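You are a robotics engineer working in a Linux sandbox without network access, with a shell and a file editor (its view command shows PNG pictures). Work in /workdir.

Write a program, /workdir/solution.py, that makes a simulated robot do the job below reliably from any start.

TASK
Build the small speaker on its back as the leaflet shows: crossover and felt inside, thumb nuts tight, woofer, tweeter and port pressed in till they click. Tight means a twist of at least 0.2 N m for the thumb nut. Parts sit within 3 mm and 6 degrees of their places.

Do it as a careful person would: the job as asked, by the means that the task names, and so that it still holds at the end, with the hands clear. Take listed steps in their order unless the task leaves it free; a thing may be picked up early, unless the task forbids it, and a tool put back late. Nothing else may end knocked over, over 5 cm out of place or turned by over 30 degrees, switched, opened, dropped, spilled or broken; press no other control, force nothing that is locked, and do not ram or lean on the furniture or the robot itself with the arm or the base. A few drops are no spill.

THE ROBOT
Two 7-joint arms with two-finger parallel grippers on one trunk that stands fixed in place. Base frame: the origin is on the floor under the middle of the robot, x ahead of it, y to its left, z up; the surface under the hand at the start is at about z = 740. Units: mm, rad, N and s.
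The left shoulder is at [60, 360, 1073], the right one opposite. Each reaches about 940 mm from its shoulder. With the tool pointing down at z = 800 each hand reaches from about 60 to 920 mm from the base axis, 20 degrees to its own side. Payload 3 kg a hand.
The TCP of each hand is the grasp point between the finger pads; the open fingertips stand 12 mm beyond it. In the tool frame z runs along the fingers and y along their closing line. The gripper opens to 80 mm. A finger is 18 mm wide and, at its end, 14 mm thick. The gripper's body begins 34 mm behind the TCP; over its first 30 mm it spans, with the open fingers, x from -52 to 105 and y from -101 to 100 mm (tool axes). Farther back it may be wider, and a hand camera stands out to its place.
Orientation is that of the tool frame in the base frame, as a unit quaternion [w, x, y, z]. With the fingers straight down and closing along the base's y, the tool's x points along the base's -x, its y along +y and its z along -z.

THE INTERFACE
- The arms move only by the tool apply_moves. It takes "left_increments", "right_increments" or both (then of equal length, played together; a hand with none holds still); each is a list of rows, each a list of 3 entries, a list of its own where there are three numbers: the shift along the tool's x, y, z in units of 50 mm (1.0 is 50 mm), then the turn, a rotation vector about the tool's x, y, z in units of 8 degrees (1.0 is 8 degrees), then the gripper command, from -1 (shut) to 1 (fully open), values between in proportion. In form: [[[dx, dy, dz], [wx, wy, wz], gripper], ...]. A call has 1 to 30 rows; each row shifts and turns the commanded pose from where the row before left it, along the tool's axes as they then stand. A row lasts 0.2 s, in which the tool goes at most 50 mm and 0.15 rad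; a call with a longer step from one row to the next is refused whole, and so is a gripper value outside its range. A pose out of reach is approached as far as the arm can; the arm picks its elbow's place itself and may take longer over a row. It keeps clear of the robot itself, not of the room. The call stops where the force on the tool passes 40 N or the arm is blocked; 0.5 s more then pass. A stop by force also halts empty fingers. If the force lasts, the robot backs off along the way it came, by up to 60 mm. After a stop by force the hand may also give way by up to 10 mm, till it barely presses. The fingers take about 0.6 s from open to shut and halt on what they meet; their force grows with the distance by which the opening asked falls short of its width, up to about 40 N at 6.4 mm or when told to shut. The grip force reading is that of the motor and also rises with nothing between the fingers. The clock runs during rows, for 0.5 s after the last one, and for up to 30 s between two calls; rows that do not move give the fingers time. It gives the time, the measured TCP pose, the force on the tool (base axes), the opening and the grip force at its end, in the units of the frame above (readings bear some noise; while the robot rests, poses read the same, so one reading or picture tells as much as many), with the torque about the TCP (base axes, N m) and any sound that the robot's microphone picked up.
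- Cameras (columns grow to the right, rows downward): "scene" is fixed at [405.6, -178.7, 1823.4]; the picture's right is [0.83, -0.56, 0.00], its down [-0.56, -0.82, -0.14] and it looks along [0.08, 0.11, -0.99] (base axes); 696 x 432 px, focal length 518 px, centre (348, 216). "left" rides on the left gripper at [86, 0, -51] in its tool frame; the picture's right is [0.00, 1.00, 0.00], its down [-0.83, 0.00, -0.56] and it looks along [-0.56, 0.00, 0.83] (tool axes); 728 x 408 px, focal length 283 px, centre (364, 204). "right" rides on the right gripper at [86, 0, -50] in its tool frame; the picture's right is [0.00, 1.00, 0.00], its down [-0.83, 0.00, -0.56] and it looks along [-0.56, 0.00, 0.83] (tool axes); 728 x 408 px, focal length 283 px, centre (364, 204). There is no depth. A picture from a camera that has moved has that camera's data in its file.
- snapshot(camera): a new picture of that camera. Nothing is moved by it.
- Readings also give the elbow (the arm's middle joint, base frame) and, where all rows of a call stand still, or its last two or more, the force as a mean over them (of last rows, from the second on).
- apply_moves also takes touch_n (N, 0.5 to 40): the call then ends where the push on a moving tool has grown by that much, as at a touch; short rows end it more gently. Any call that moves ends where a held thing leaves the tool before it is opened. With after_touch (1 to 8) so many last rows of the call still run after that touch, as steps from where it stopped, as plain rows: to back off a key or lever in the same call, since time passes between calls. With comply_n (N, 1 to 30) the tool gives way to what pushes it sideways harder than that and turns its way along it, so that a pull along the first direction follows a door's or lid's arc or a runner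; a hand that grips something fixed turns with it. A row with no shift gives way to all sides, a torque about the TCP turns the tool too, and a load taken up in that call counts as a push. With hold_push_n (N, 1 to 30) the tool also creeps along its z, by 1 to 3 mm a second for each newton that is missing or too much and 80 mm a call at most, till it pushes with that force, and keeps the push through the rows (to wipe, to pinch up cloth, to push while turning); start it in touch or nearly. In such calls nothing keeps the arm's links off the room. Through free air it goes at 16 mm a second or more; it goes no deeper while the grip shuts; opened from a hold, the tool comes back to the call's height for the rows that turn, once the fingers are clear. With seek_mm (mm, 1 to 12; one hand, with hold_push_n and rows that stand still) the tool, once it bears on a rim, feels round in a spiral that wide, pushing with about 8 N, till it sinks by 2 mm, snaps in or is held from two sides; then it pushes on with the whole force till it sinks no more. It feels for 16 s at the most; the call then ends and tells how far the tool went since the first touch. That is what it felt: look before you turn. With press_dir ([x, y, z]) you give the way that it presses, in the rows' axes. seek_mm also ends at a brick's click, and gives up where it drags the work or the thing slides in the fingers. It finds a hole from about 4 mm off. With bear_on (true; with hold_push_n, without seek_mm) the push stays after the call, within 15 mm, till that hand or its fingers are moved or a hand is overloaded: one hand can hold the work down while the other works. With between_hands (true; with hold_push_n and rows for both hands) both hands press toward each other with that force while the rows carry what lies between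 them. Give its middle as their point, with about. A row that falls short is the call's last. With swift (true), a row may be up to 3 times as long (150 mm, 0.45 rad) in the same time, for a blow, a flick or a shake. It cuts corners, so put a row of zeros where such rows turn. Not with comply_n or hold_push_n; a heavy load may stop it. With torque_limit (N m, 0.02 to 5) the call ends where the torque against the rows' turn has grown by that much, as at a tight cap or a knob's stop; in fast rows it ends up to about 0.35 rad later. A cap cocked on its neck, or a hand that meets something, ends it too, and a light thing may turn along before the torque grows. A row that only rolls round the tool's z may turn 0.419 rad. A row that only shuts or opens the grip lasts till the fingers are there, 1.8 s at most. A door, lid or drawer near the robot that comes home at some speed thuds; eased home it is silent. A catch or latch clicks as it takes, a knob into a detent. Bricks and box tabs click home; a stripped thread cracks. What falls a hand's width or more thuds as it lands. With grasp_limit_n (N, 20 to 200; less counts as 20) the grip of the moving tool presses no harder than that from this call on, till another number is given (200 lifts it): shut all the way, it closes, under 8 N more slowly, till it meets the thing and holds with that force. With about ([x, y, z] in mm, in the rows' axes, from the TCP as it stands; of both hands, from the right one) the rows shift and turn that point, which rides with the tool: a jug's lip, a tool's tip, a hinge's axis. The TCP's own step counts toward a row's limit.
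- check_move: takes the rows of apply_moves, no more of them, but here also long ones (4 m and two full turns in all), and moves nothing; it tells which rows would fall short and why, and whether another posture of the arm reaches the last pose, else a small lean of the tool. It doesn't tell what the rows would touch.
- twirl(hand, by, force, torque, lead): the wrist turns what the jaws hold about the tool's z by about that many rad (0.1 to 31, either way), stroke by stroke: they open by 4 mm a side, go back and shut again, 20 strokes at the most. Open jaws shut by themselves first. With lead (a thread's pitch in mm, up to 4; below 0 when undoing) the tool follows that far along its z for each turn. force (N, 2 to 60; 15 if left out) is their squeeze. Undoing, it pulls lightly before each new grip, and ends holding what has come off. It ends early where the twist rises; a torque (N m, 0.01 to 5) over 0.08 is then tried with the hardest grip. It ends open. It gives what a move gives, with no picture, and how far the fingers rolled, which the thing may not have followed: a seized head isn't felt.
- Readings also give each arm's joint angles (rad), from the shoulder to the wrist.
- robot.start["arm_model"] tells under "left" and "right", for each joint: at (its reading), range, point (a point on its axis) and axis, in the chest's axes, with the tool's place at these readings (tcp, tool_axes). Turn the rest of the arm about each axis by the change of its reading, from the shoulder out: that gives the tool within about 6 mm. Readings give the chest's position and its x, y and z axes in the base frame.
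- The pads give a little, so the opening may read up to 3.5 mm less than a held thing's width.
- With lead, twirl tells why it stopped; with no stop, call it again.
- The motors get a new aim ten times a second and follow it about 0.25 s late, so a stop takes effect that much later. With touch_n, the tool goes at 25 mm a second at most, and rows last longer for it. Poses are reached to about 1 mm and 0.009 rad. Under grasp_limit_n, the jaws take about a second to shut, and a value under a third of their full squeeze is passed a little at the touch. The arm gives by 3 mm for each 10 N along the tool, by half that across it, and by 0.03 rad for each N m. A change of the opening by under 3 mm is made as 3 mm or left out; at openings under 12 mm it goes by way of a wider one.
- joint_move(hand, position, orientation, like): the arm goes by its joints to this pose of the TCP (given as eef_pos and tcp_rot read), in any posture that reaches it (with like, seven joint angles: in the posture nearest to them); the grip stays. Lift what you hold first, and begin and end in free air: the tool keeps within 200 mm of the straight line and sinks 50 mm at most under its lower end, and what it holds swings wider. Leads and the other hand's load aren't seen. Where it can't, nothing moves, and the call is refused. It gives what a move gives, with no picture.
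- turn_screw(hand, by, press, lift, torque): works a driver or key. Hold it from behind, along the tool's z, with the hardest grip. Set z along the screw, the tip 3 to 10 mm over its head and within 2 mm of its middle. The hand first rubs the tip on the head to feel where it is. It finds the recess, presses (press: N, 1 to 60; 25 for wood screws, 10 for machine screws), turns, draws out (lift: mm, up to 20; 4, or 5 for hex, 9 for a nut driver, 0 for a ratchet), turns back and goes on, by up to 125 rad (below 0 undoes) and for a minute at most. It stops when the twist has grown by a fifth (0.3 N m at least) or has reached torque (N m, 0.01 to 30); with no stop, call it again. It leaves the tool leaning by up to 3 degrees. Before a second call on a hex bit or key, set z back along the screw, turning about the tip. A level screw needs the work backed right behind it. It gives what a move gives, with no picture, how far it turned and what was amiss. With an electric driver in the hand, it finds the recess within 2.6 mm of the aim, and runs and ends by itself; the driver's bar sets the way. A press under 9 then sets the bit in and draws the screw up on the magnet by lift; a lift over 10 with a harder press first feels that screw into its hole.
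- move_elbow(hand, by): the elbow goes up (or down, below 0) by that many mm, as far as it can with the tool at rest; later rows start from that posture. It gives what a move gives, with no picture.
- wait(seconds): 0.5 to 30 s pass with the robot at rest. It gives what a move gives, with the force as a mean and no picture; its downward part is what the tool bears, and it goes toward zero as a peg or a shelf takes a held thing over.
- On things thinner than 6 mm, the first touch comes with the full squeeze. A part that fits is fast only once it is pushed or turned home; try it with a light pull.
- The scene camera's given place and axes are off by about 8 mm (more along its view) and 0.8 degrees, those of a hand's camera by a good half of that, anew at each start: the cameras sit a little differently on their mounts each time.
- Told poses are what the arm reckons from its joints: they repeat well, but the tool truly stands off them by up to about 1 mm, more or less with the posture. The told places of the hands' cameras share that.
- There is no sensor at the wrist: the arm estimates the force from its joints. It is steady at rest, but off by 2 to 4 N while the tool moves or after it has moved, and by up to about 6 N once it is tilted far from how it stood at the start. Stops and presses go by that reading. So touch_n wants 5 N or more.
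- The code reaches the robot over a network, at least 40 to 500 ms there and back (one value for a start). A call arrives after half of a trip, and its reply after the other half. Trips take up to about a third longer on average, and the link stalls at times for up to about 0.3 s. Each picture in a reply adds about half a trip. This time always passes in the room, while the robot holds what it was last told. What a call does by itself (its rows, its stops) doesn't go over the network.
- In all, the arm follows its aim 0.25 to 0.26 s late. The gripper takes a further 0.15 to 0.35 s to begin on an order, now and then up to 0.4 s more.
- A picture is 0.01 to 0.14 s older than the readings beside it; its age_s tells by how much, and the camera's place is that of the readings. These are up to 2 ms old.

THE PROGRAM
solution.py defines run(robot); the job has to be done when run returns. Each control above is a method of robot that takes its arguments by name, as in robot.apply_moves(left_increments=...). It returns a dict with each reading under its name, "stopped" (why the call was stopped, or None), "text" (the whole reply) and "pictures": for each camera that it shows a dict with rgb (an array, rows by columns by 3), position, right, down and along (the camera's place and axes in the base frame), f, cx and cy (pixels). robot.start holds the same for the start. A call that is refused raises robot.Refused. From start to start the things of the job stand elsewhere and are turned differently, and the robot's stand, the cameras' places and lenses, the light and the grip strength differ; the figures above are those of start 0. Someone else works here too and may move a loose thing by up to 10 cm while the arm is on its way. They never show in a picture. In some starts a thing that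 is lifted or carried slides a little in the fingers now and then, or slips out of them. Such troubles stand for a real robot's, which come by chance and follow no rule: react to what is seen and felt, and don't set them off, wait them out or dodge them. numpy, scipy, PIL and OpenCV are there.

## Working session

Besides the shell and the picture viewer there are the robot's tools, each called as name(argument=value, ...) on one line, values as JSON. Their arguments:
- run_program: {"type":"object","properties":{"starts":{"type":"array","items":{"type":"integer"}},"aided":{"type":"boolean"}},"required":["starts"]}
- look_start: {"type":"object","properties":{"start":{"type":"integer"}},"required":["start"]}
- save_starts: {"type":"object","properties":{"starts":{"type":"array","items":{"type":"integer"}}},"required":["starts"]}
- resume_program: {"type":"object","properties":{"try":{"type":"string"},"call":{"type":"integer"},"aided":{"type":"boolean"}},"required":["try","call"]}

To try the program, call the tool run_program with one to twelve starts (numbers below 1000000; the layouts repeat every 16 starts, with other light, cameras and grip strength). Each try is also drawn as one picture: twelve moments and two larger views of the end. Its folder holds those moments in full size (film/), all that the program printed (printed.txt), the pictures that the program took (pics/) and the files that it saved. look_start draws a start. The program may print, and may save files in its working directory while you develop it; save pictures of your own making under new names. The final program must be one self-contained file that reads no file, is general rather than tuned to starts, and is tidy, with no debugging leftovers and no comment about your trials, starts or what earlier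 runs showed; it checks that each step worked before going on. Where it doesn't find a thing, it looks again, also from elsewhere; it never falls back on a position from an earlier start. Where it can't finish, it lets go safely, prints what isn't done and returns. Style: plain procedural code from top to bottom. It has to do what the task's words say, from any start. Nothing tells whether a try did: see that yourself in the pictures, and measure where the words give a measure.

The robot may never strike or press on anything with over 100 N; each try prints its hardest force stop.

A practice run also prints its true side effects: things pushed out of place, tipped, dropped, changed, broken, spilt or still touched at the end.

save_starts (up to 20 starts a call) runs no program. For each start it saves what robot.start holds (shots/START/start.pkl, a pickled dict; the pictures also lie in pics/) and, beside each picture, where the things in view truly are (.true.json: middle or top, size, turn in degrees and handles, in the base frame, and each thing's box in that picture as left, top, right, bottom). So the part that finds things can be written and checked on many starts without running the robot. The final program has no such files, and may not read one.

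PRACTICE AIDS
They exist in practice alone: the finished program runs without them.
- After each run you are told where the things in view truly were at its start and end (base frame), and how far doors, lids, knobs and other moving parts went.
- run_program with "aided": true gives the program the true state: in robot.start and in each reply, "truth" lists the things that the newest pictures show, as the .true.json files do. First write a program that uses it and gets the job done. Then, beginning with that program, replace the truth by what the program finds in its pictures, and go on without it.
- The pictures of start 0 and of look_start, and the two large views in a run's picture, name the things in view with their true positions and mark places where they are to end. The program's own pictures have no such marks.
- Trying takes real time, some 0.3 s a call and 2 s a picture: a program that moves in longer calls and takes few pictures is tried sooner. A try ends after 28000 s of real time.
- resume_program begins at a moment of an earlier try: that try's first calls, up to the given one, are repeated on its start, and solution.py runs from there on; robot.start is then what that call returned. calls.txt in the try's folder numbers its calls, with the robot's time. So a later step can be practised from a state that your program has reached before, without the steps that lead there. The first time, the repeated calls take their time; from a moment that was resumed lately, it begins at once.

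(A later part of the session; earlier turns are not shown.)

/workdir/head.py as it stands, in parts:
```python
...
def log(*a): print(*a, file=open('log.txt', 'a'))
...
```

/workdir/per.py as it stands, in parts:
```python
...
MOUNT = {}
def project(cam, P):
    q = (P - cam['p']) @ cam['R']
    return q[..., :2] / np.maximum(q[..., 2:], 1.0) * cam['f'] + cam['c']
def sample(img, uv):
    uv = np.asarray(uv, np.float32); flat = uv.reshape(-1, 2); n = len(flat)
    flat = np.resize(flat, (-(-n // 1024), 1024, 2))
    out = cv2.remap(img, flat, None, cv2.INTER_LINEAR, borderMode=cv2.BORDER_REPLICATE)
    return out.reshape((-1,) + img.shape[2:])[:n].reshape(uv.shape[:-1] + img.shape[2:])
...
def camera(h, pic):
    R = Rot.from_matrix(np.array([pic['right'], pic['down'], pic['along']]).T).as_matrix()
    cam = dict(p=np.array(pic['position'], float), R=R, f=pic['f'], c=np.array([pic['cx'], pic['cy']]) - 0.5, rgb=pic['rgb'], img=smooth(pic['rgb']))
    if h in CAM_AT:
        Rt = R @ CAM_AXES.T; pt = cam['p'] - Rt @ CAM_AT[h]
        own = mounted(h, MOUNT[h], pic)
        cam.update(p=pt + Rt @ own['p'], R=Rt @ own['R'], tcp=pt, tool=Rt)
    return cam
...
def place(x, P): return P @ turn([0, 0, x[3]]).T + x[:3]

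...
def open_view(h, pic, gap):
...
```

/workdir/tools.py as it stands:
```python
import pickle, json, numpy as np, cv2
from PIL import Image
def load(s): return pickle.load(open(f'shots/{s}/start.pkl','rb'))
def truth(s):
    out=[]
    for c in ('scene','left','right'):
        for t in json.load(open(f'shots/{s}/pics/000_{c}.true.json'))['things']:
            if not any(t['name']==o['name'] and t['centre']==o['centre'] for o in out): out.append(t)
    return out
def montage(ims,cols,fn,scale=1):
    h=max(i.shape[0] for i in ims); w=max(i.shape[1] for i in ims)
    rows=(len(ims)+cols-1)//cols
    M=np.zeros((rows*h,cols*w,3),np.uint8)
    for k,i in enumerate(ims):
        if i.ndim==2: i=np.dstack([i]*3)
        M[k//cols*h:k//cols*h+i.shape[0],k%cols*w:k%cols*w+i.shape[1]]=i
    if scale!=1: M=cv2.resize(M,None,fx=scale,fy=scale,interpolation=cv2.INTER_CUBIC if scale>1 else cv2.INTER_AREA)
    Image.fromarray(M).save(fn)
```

View /workdir/tmp/a.png

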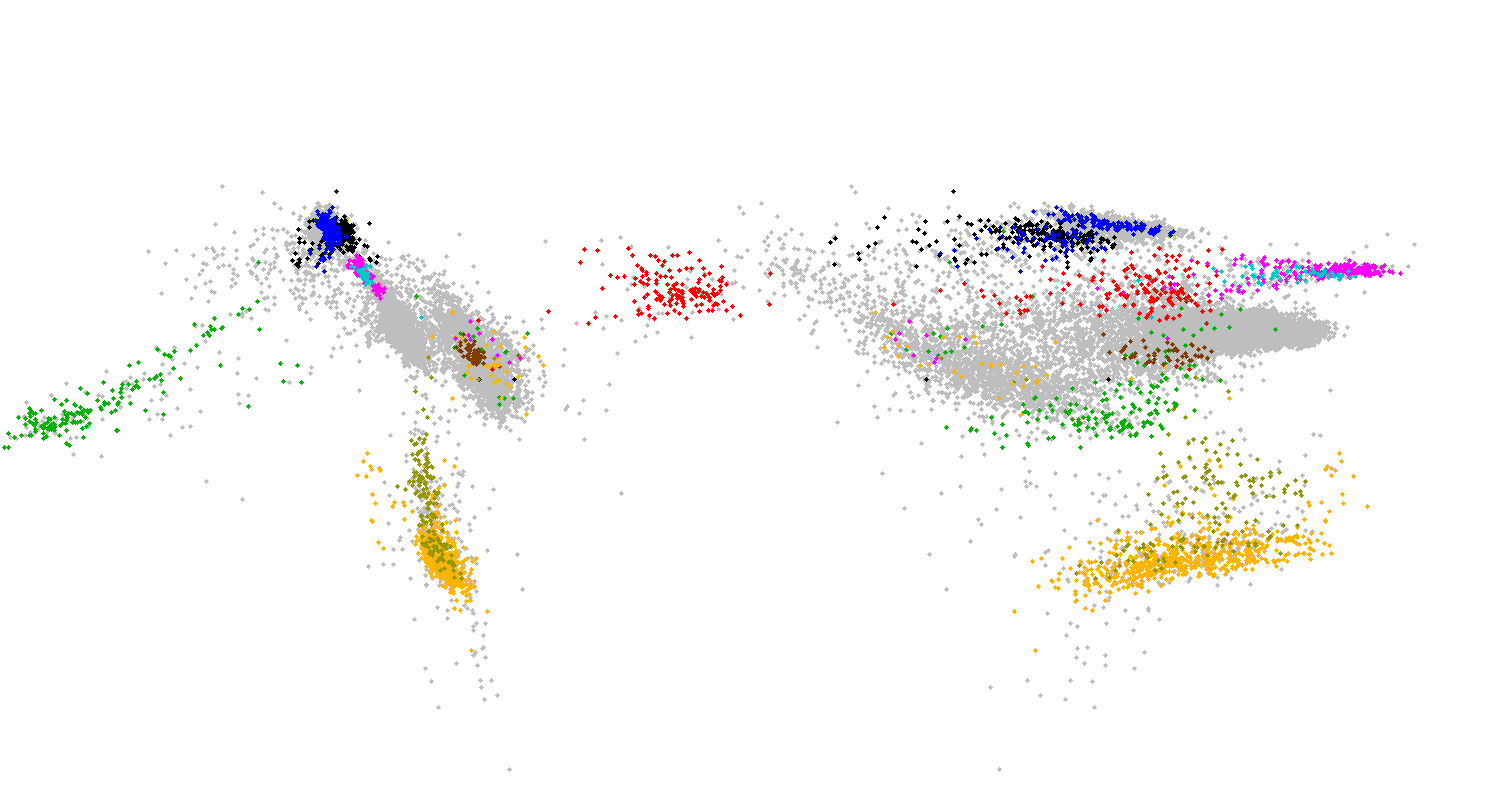

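```bash
cd /workdir && export OMP_NUM_THREADS=1 && cat > det.py <<'E'
TABLE = 740.0
TONE = {}
def ramp(v, lo, hi): return np.clip((v - lo) / (hi - lo), 0, 1)
def grid(x0, x1, y0, y1, z, step):
    return np.stack(np.meshgrid(np.arange(x0, x1, step), np.arange(y0, y1, step), [z], indexing='ij'), -1)[:, :, 0]
def logs(img, black): return np.log(np.maximum(img - black, 0) + 8).astype(np.float32)
def learn_tone(h, cams):
    black = 0.85 * np.percentile([c['img'][::2, ::2] for c in cams], 0.2, axis=(0, 1, 2))
    top = grid(350, 800, -430, 150, TABLE, 10)
    seen = np.vstack([logs(sample(c['img'], project(c, top))[sample(c['open'], project(c, top)) > 0.99], black) for c in cams])
    TONE[h] = black, np.median(seen - seen[:, 1:2], 0) + np.median(seen[:, 1])
def tints(h, img):
    L = logs(img, TONE[h][0]) - TONE[h][1]
    a, b, light = L[..., 0] - L[..., 1], L[..., 2] - L[..., 1], L.mean(2)
    return dict(yellow=ramp(-b - np.maximum(a, 0), 0.2, 0.35) * ramp(a, -0.3, -0.15), red=ramp(a, 0.45, 0.65), green=ramp(-a - b, 0.15, 0.4) * ramp(-a, 0.3, 0.5),
                grey=ramp(b - a, 0.25, 0.4) * ramp(light, 0.15, -0.1) * ramp(a, -0.6, -0.45), white=ramp(b - a, 0.13, 0.23) * ramp(light, -0.4, -0.1) * ramp(b - a, 0.55, 0.45),
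                brown=ramp(a + 0.55 * b, 0.05, 0.13) * ramp(a, 0.65, 0.45))
E
cat > lib.py <<'E'
import os; os.environ['OMP_NUM_THREADS']='1'
for f in ('head','per','det','plan'): exec(open(f'/workdir/{f}.py').read())
import glob
from tools import montage
from PIL import Image
np.set_printoptions(precision=2, suppress=True, linewidth=170)
NAME={'speaker cabinet':'cabinet','crossover board':'crossover','felt block':'felt','baffle board':'baffle','woofer':'woofer','tweeter':'tweeter','port tube':'port','thumb nut':'nut'}
def tpose(t):
    x=np.r_[t['centre'][:2],t['foot_top_z'][0],t['yaw']].astype(float)
    if t['name']=='speaker cabinet': x[:3]=place(x,np.array([0,-6.,0]))
    return x
def get(s):
    run=glob.glob(f'runs/00[789]_start{s}')[0]
    K=pickle.load(open(run+'/keep.pkl','rb'));TT=K[-1]['truth'];K=[k for k in K[:-1] if k['hand']!='scene']
    for h in ('left','right'): MOUNT[h]=np.load(f'tmp/cal{s}{h}.npy')
    for k in K:
        k['cam']=camera(k['hand'],k['pic']); k['cam']['open']=open_view(k['hand'],k['pic'],80)
    for h in ('left','right'): learn_tone(h,[k['cam'] for k in K if k['hand']==h and k['name']=='survey'])
    for k in K: k['cam'].update(tints(k['hand'],k['cam']['img']))
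    return K,[(NAME[t['name']],tpose(t)) for t in TT if t['name'] in NAME],TT
COL=dict(yellow=(255,220,0),red=(255,0,0),green=(0,255,0),grey=(60,90,255),white=(255,255,255),brown=(150,80,30))
def paint(c): return np.clip(sum(c[k][...,None]*np.array(v) for k,v in COL.items()),0,255).astype(np.uint8)
E
python - <<'E'
from lib import *
ims=[]
for s in (19,23,26,31):
    K,T,TT=get(s)
    V=[k for k in K if k['name']=='survey']
    ims+=[paint(V[i]['cam']) for i in (1,3,5)]
montage(ims,3,'tmp/a.png',.85)
E
```

```text
(no output)
```

View /workdir/tmp/a.png

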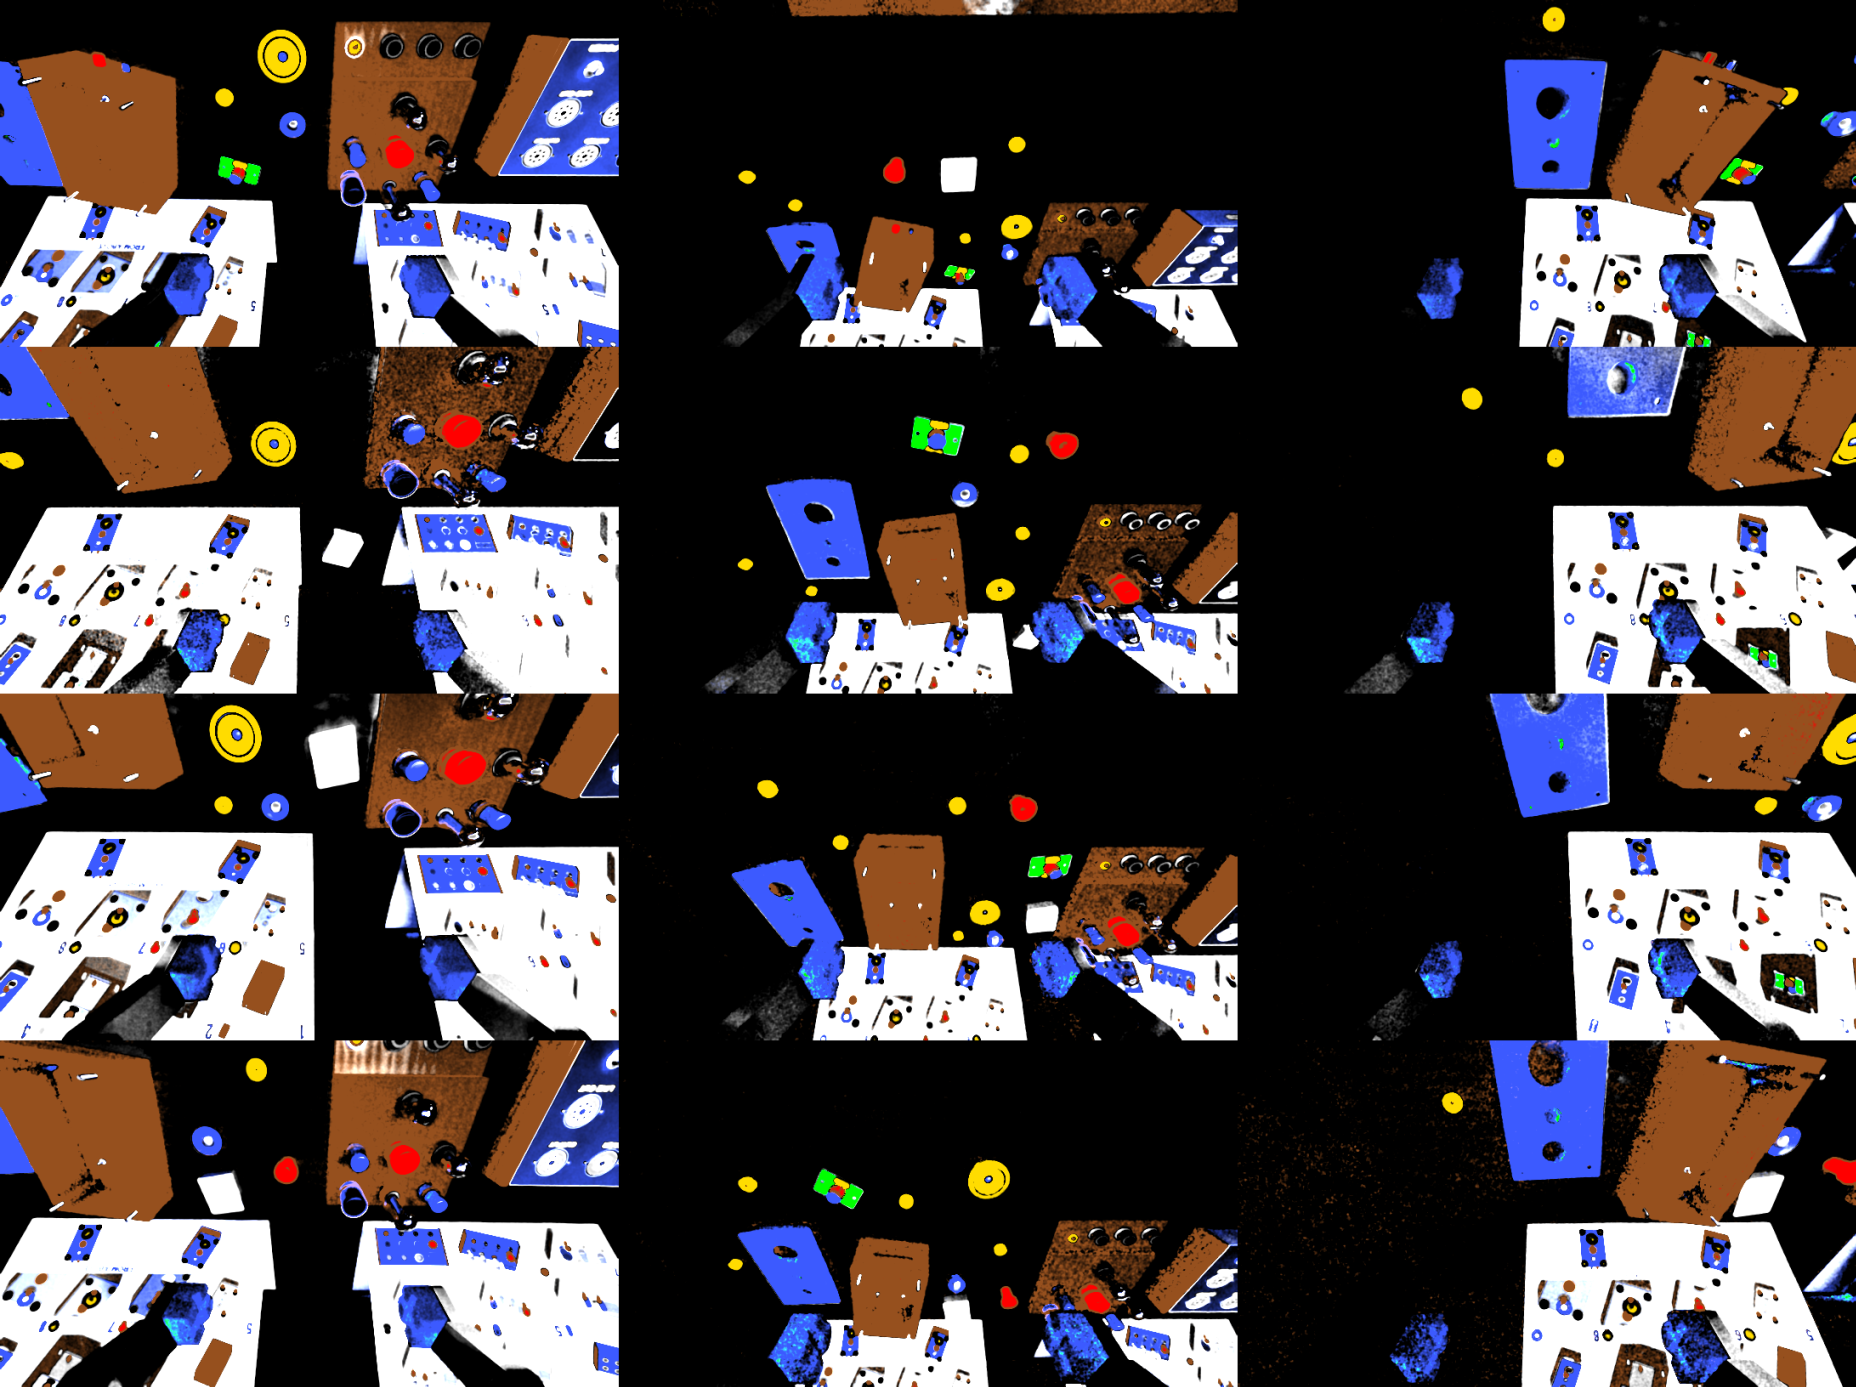

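```bash
cd /workdir && ls && cat head.py
```

```text
aid.py
ba.py
build.sh
data.py
det.py
e1.py
e2.py
head.py
lib.py
per.py
pics
plan.py
runs
shots
show.py
solution.py
start0
tmp
tools.py
vis.py
import pickle
import numpy as np
import cv2
from scipy.spatial.transform import Rotation as Rot

DOWN = np.diag([-1.0, 1.0, -1.0])
SHOULDER = {'left': np.array([60., 360, 1073]), 'right': np.array([60., -360, 1073])}
S = {}
AT = {}
GAP = {'left': 80.0, 'right': 80.0}

def log(*a): print(*a, file=open('log.txt', 'a'))
def turn(v): return Rot.from_rotvec(np.radians(v)).as_matrix()
def axes(q): return turn([q[5], -q[4], 0]) @ turn([0, 0, q[3]]) @ DOWN
def as_pose(p, R, near):
    z = R[:, 2]
    lean = z[:2] / max(np.hypot(*z[:2]), 1e-9) * np.degrees(np.arctan2(np.hypot(*z[:2]), -z[2]))
    M = turn([lean[1], -lean[0], 0]).T @ R @ DOWN
    yaw = np.degrees(np.arctan2(M[1, 0], M[0, 0]))
    return np.r_[p, near + (yaw - near + 180) % 360 - 180, lean]
def measured(h):
    r = S['r']; q = r[h + '_tcp_rot']
    return as_pose(r[h + '_eef_pos'], Rot.from_quat([q[1], q[2], q[3], q[0]]).as_matrix(), AT[h][3] if h in AT else 0)
def begin(robot):
    S['robot'] = robot; S['r'] = robot.start
    for h in SHOULDER: AT[h] = measured(h)
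def call(name, **kw):
    r = getattr(S['robot'], name)(**kw); S['r'] = r
    return r
def stretch(h, q):
    z = axes(q)[:, 2]; f = q[:3] - 207 * z - SHOULDER[h]; a = f @ z
    return np.hypot(a, np.sqrt(f @ f - a * a) - 88)
def pose(p, yaw=0, lean=(0, 0)): return np.r_[p, yaw, lean].astype(float)
def go(h, *path, gap=None, step=45.0, quiet=False, **kw):
    if gap is not None: GAP[h] = gap
    rows = []; a = AT[h]
    for b in path:
        d = b - a
        n = max(1, int(np.ceil(max(np.linalg.norm(d[:3]) / step, (abs(d[3]) + np.hypot(d[4], d[5])) / 8))))
        for i in range(n):
            R0, R1 = axes(a + d * i / n), axes(a + d * (i + 1) / n)
            rows.append([(R0.T @ d[:3] / n / 50).tolist(), (np.degrees(Rot.from_matrix(R0.T @ R1).as_rotvec()) / 8).tolist(), GAP[h] / 40 - 1])
        a = b
    for i in range(0, len(rows), 30):
        r = call('apply_moves', **{h + '_increments': rows[i:i + 30]}, **kw)
        if r['stopped']: break
    AT[h] = np.array(a, float)
    m = measured(h)
    (print if r['stopped'] and 'touch_n' not in kw else log)('go', h, np.round(a, 1), 'err', np.round(m - a, 1), r['stopped'], 'F', r[h + '_force'], 'w', r[h + '_grip_width'], 't', r['clock'], 'elb', r[h + '_elbow'], r[h + '_joint angles'], [l for l in r['text'].split('\n') if not l.startswith(('left', 'right', 'chest', 'clock', 'truth'))])
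    if r['stopped'] or np.linalg.norm(m[:3] - a[:3]) > 15: AT[h] = m
    return r
def grip(h, w, n=1, **kw):
    GAP[h] = w
    r = call('apply_moves', **{h + '_increments': [[[0, 0, 0], [0, 0, 0], w / 40 - 1]] * n}, **kw)
    log('grip', h, w, r[h + '_grip_width'], r[h + '_finger_force'], r['stopped'], r['clock'], r[h + '_force'], [l for l in r['text'].split('\n') if not l.startswith(('left', 'right', 'chest', 'clock', 'truth'))])
    return r
def shot(h, name):
    r = S['robot'].snapshot(camera=h)
    S.setdefault('keep', []).append(dict(name=name, hand=h, pic=r['pictures'][h], truth=r.get('truth'), at=AT.get(h), read=measured(h) if h in AT else None, gap=S['r'].get(h + '_grip_width')))
    return r
def dump(): pickle.dump(S['keep'], open('keep.pkl', 'wb'))
```

```bash
cd /workdir && cat per.py && cat det.py
```

```text
import numpy as np
import cv2
from scipy.optimize import least_squares
from scipy.spatial.transform import Rotation as Rot
def turn(v): return Rot.from_rotvec(np.radians(v)).as_matrix()
CAM_AT = {'left': np.array([86.1, 0.1, -49.8]), 'right': np.array([86.1, -0.2, -50.8])}
CAM_AXES = turn([0, -34.12, 0]) @ turn([0, 0, 90])
MOUNT = {}
def project(cam, P):
    q = (P - cam['p']) @ cam['R']
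    return q[..., :2] / np.maximum(q[..., 2:], 1.0) * cam['f'] + cam['c']
def sample(img, uv):
    uv = np.asarray(uv, np.float32); flat = uv.reshape(-1, 2); n = len(flat)
    flat = np.resize(flat, (-(-n // 1024), 1024, 2))
    out = cv2.remap(img, flat, None, cv2.INTER_LINEAR, borderMode=cv2.BORDER_REPLICATE)
    return out.reshape((-1,) + img.shape[2:])[:n].reshape(uv.shape[:-1] + img.shape[2:])
def smooth(rgb): return cv2.GaussianBlur(rgb.astype(np.float32), (0, 0), 0.8)
def normals(cam, P, T):
    uv = project(cam, P); t = project(cam, P + 0.1 * T) - uv
    t /= np.linalg.norm(t, axis=-1, keepdims=True) + 1e-9
    return uv, t, t[..., ::-1] * [-1, 1]
def nearest_edges(cam, P, T, span):
    uv, t, n = normals(cam, P, T)
    s = np.arange(-span - 1, span + 1.01, 0.25)
    line = uv[:, None] + n[:, None] * s[:, None]
    prof = sum(sample(cam['img'], line + k * t[:, None]) for k in (-1, 0, 1)) / 3
    g = np.linalg.norm(prof[:, 6:] - prof[:, :-6], axis=2)
    i = g[:, 1:-1].argmax(1) + 1; k = np.arange(len(P))
    a, b, c = g[k, i - 1], g[k, i], g[k, i + 1]
    off = s[i + 3] + np.clip((a - c) / np.minimum(a - 2 * b + c, -1e-6), -1, 1) / 8
    ok = (b >= a) & (b >= c) & (b > 5)
    if 'open' in cam: ok &= sample(cam['open'], uv) > 0.99
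    return uv + n * off[:, None], n, ok * np.minimum(b / 20, 1)
def tip_edges(gap):
    segs = [((8.13, 2, 10.4), (8.13, 8.5, 10.4), 6), ((8.13, 9.45, 10.4), (8.13, 9.56, -5.35), 9), ((8.13, 7.95, -5.35), (-8.13, 7.9, -5.35), 8), ((-8.13, 8, -5.35), (-8.13, 2, -5.35), 6)]
    P = np.vstack([np.add(a, np.outer(np.linspace(0.15, 0.85, n), np.subtract(b, a))) for a, b, n in segs]) + [0.6, gap / 2, -0.5]
    T = np.vstack([[np.subtract(b, a)] * n for a, b, n in segs]) / 10
    return np.vstack([P, P * [1, -1, 1]]), np.vstack([T, -T * [1, -1, 1]])
def mounted(h, m, pic):
    D = turn(m[3:])
    return dict(p=D @ (CAM_AT[h] + m[:3]), R=D @ CAM_AXES, f=pic['f'], c=np.array([pic['cx'], pic['cy']]) - 0.5)
def calibrate(h, pics, gap=80):
    img = np.mean([smooth(p['rgb']) for p in pics], 0)
    P, T = tip_edges(gap)
    cam = mounted(h, np.zeros(6), pics[0])
    n = normals(cam, P, T)[2]
    g = np.log(cv2.GaussianBlur(img.mean(2), (0, 0), 1) + 10)
    grad = np.dstack([cv2.Sobel(g, -1, 1, 0), cv2.Sobel(g, -1, 0, 1)])
    r = np.arange(-15, 15.1, 0.75)
    shifts = np.stack(np.meshgrid(r, r, r), -1).reshape(-1, 1, 3)
    score = -np.clip((sample(grad, project(cam, P - shifts)) * n).sum(2), -1, 1).mean(1)
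    m = np.r_[shifts[score.argmax(), 0], 0, 0, 0]
    for span in (3, 2, 1.5):
        uv, n, w = nearest_edges(dict(mounted(h, m, pics[0]), img=img), P, T, span)
        miss = lambda m: np.r_[((project(mounted(h, m, pics[0]), P) - uv) * n).sum(1) * w, m[3:] * 1.5]
        r = least_squares(miss, m, loss='cauchy', f_scale=0.5); m = r.x
    MOUNT[h] = m
    return m, score.max(), score.min(), np.sqrt(np.mean(r.fun ** 2))
def camera(h, pic):
    R = Rot.from_matrix(np.array([pic['right'], pic['down'], pic['along']]).T).as_matrix()
    cam = dict(p=np.array(pic['position'], float), R=R, f=pic['f'], c=np.array([pic['cx'], pic['cy']]) - 0.5, rgb=pic['rgb'], img=smooth(pic['rgb']))
    if h in CAM_AT:
        Rt = R @ CAM_AXES.T; pt = cam['p'] - Rt @ CAM_AT[h]
        own = mounted(h, MOUNT[h], pic)
        cam.update(p=pt + Rt @ own['p'], R=Rt @ own['R'], tcp=pt, tool=Rt)
    return cam
# solids: x, y, half x, half y, corner radius, foot, top
SOLIDS = {
 'nut': [(0, 0, 0, 0, 12.3, 0, 14)],
 'port': [(0, 0, 0, 0, 15.5, 28, 36), (0, 0, 0, 0, 10, 0, 28)],
 'tweeter': [(0, 0, 0, 0, 21, 16, 24), (0, 0, 0, 0, 14, 0, 16)],
 'woofer': [(0, 0, 0, 0, 29, 30, 38), (0, 0, 0, 0, 19.5, 0, 30)],
 'crossover': [(0, 0, 35, 22, 0, 0, 1.6), (0, 0, 0, 0, 12, 1.6, 28), (0, 17, 12, 3, 0, 1.6, 7), (0, -17, 12, 3, 0, 1.6, 7)],
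 'felt': [(0, 0, 25, 30, 3, 0, 26)],
 'baffle': [(0, 0, 62, 98, 0, 0, 9)],
 'cabinet': [(0, 0, 62, 98, 0, 0, 78)],
}
def contour(x, y, hx, hy, r, z, step=3.0):
    P, N = [], []
    if hx:
        for n, a, b in (((1, 0), hx, hy), ((-1, 0), hx, hy), ((0, 1), hy, hx), ((0, -1), hy, hx)):
            t = np.linspace(1.5 - b, b - 1.5, max(1, min(24, int(2 * b / step))))
            P += [np.multiply(n, a + r) + np.outer(t, (-n[1], n[0]))]; N += [[n] * len(t)]
    else:
        a = np.linspace(0, 2 * np.pi, int(np.clip(r * 3, 12, 48)), endpoint=False)
        N = [np.c_[np.cos(a), np.sin(a)]]; P = [N[0] * r]
    P, N = np.vstack(P) + [x, y], np.vstack(N)
    return np.c_[P, np.full(len(P), z)], np.c_[N, np.zeros(len(N))]
def place(x, P): return P @ turn([0, 0, x[3]]).T + x[:3]

ALL, NEAR, FAR = 0, 1, -1
EDGES = {
 'nut': [(0, 0, 0, 0, 12.3, 14, ALL), (0, 0, 0, 0, 12.3, 1, NEAR), (0, 0, 0, 0, 3.2, 14, ALL)],
 'port': [(0, 0, 0, 0, 15.5, 36, ALL), (0, 0, 0, 0, 15.5, 27.5, NEAR), (0, 0, 0, 0, 9.7, 0, NEAR)],
 'tweeter': [(0, 0, 0, 0, 21, 22, FAR), (0, 0, 0, 0, 21, 15, NEAR), (0, 0, 0, 0, 15, 0, NEAR)],
 'woofer': [(0, 0, 0, 0, 28.6, 38, FAR), (0, 0, 0, 0, 29, 29.5, NEAR), (0, 0, 0, 0, 24.3, 38, ALL), (0, 0, 0, 0, 19.6, 37, ALL)],
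 'crossover': [(0, 0, 35, 22, 0, 1.6, FAR), (0, 0, 35, 22, 0, 0.5, NEAR), (0, 0, 0, 0, 12.3, 27.4, ALL), (27, 0, 0, 0, 2.2, 1, ALL), (-27, 0, 0, 0, 2.2, 1, ALL)],
 'felt': [(0, 0, 27.5, 32.5, 0, 25.5, FAR), (0, 0, 27.5, 32.5, 0, 0.5, NEAR)],
 'baffle': [(0, 0, 62, 98, 0, 9, FAR), (0, 0, 62, 98, 0, 0, NEAR), (0, -44, 0, 0, 24.4, 9, NEAR), (0, -44, 0, 0, 24.4, 0, FAR), (0, 12.2, 0, 0, 11.6, 9, NEAR), (0, 12.2, 0, 0, 11.6, 0, FAR), (0, 58, 0, 0, 16.5, 9, NEAR), (0, 58, 0, 0, 16.5, 0, FAR)],
 'cabinet': [(0, 0, 62, 98, 0, 77.6, ALL), (0, 0, 62, 98, 0, 2.4, NEAR), (0, 0, 54, 90, 0, 77.6, ALL), (27, 46, 0, 0, 4.5, 16, NEAR), (-27, 46, 0, 0, 4.5, 16, NEAR)],
}
SOLIDS['baffle'] = []
SOLIDS['cabinet'] = [(58, 0, 4, 98, 0, 0, 78), (-58, 0, 4, 98, 0, 0, 78), (0, 94, 62, 4, 0, 0, 78), (0, -94, 62, 4, 0, 0, 78)] + [(a, b, 6, 6, 0, 0, 78) for a in (48, -48) for b in (84, -84)]
SOLIDS['tweeter'][0] = (0, 0, 0, 0, 21, 15, 22)
def inside(solids, P):
    d = np.full(P.shape[:-1], 1e3)
    for x, y, hx, hy, r, z0, z1 in solids:
        a, b = abs(P[..., 0] - x) - hx, abs(P[..., 1] - y) - hy
        flat = np.hypot(np.maximum(a, 0), np.maximum(b, 0)) + np.minimum(np.maximum(a, b), 0) - r
        up = np.maximum(z0 - P[..., 2], P[..., 2] - z1)
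        d = np.minimum(d, np.hypot(np.maximum(flat, 0), np.maximum(up, 0)) + np.minimum(np.maximum(flat, up), 0))
    return d
def outline(name, eye):
    out = []
    for k, (*shape, side) in enumerate(EDGES[name]):
        P, N = contour(*shape)
        ray = eye - P; ray /= np.linalg.norm(ray, axis=1, keepdims=True)
        ok = (side * (ray * N).sum(1) >= 0) & (inside(SOLIDS[name], P[:, None] + ray[:, None] * np.arange(2, 110, 2.0)[:, None]).min(1) > -0.8)
        out.append(np.c_[P, N, np.full(len(P), k)][ok])
    out = np.vstack(out)
    return out[:, :3], np.cross([0, 0, 1], out[:, 3:6]), out[:, 6].astype(int)
def open_view(h, pic, gap):
    mask = np.ones(pic['rgb'].shape[:2], np.float32); mask[:4] = mask[-4:] = mask[:, :4] = mask[:, -4:] = 0
    cam = mounted(h, MOUNT[h], pic)
    for s in (1, -1):
        for box in (((-1, 16), (12, -7)), ((7, 28), (-5, -40))):
            P = np.array([[x, s * (gap / 2 + y), z] for x in (-11, 11) for y in box[0] for z in box[1]])
            if box[0][0] > 0: P = np.array([[x, s * (gap / 2 + y), z] for x in (-12, 12) for y, z in ((7, -5), (17, -5), (29, -28), (18, -28))])
            cv2.fillConvexPoly(mask, cv2.convexHull(project(cam, P).round().astype(np.int32)), 0)
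    return cv2.erode(mask, np.ones((3, 3)))
def fit(name, cams, x0, spans=(5, 3, 2), firm=0.5):
    x = np.array(x0, float)
    for span in spans:
        seen = []
        for cam in cams:
            R = turn([0, 0, x[3]])
            P, T, K = outline(name, (cam['p'] - x[:3]) @ R)
            seen.append((cam, P, *nearest_edges(cam, place(x, P), T @ R.T, span), K))
        miss = lambda x: np.concatenate([((project(c, place(x, P)) - uv) * n).sum(1) * w for c, P, uv, n, w, K in seen] + [(x - x0) * [0.01, 0.01, firm, 0.01]])
        x = least_squares(miss, x, loss='cauchy', f_scale=span / 4).x
    return x, seen
TABLE = 740.0
TONE = {}
def ramp(v, lo, hi): return np.clip((v - lo) / (hi - lo), 0, 1)
def grid(x0, x1, y0, y1, z, step):
    return np.stack(np.meshgrid(np.arange(x0, x1, step), np.arange(y0, y1, step), [z], indexing='ij'), -1)[:, :, 0]
def logs(img, black): return np.log(np.maximum(img - black, 0) + 8).astype(np.float32)
def learn_tone(h, cams):
    black = 0.85 * np.percentile([c['img'][::2, ::2] for c in cams], 0.2, axis=(0, 1, 2))
    top = grid(350, 800, -430, 150, TABLE, 10)
    seen = np.vstack([logs(sample(c['img'], project(c, top))[sample(c['open'], project(c, top)) > 0.99], black) for c in cams])
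    TONE[h] = black, np.median(seen - seen[:, 1:2], 0) + np.median(seen[:, 1])
def tints(h, img):
    L = logs(img, TONE[h][0]) - TONE[h][1]
    a, b, light = L[..., 0] - L[..., 1], L[..., 2] - L[..., 1], L.mean(2)
    return dict(yellow=ramp(-b - np.maximum(a, 0), 0.2, 0.35) * ramp(a, -0.3, -0.15), red=ramp(a, 0.45, 0.65), green=ramp(-a - b, 0.15, 0.4) * ramp(-a, 0.3, 0.5),
                grey=ramp(b - a, 0.25, 0.4) * ramp(light, 0.15, -0.1) * ramp(a, -0.6, -0.45), white=ramp(b - a, 0.13, 0.23) * ramp(light, -0.4, -0.1) * ramp(b - a, 0.55, 0.45),
                brown=ramp(a + 0.55 * b, 0.05, 0.13) * ramp(a, 0.65, 0.45))
```

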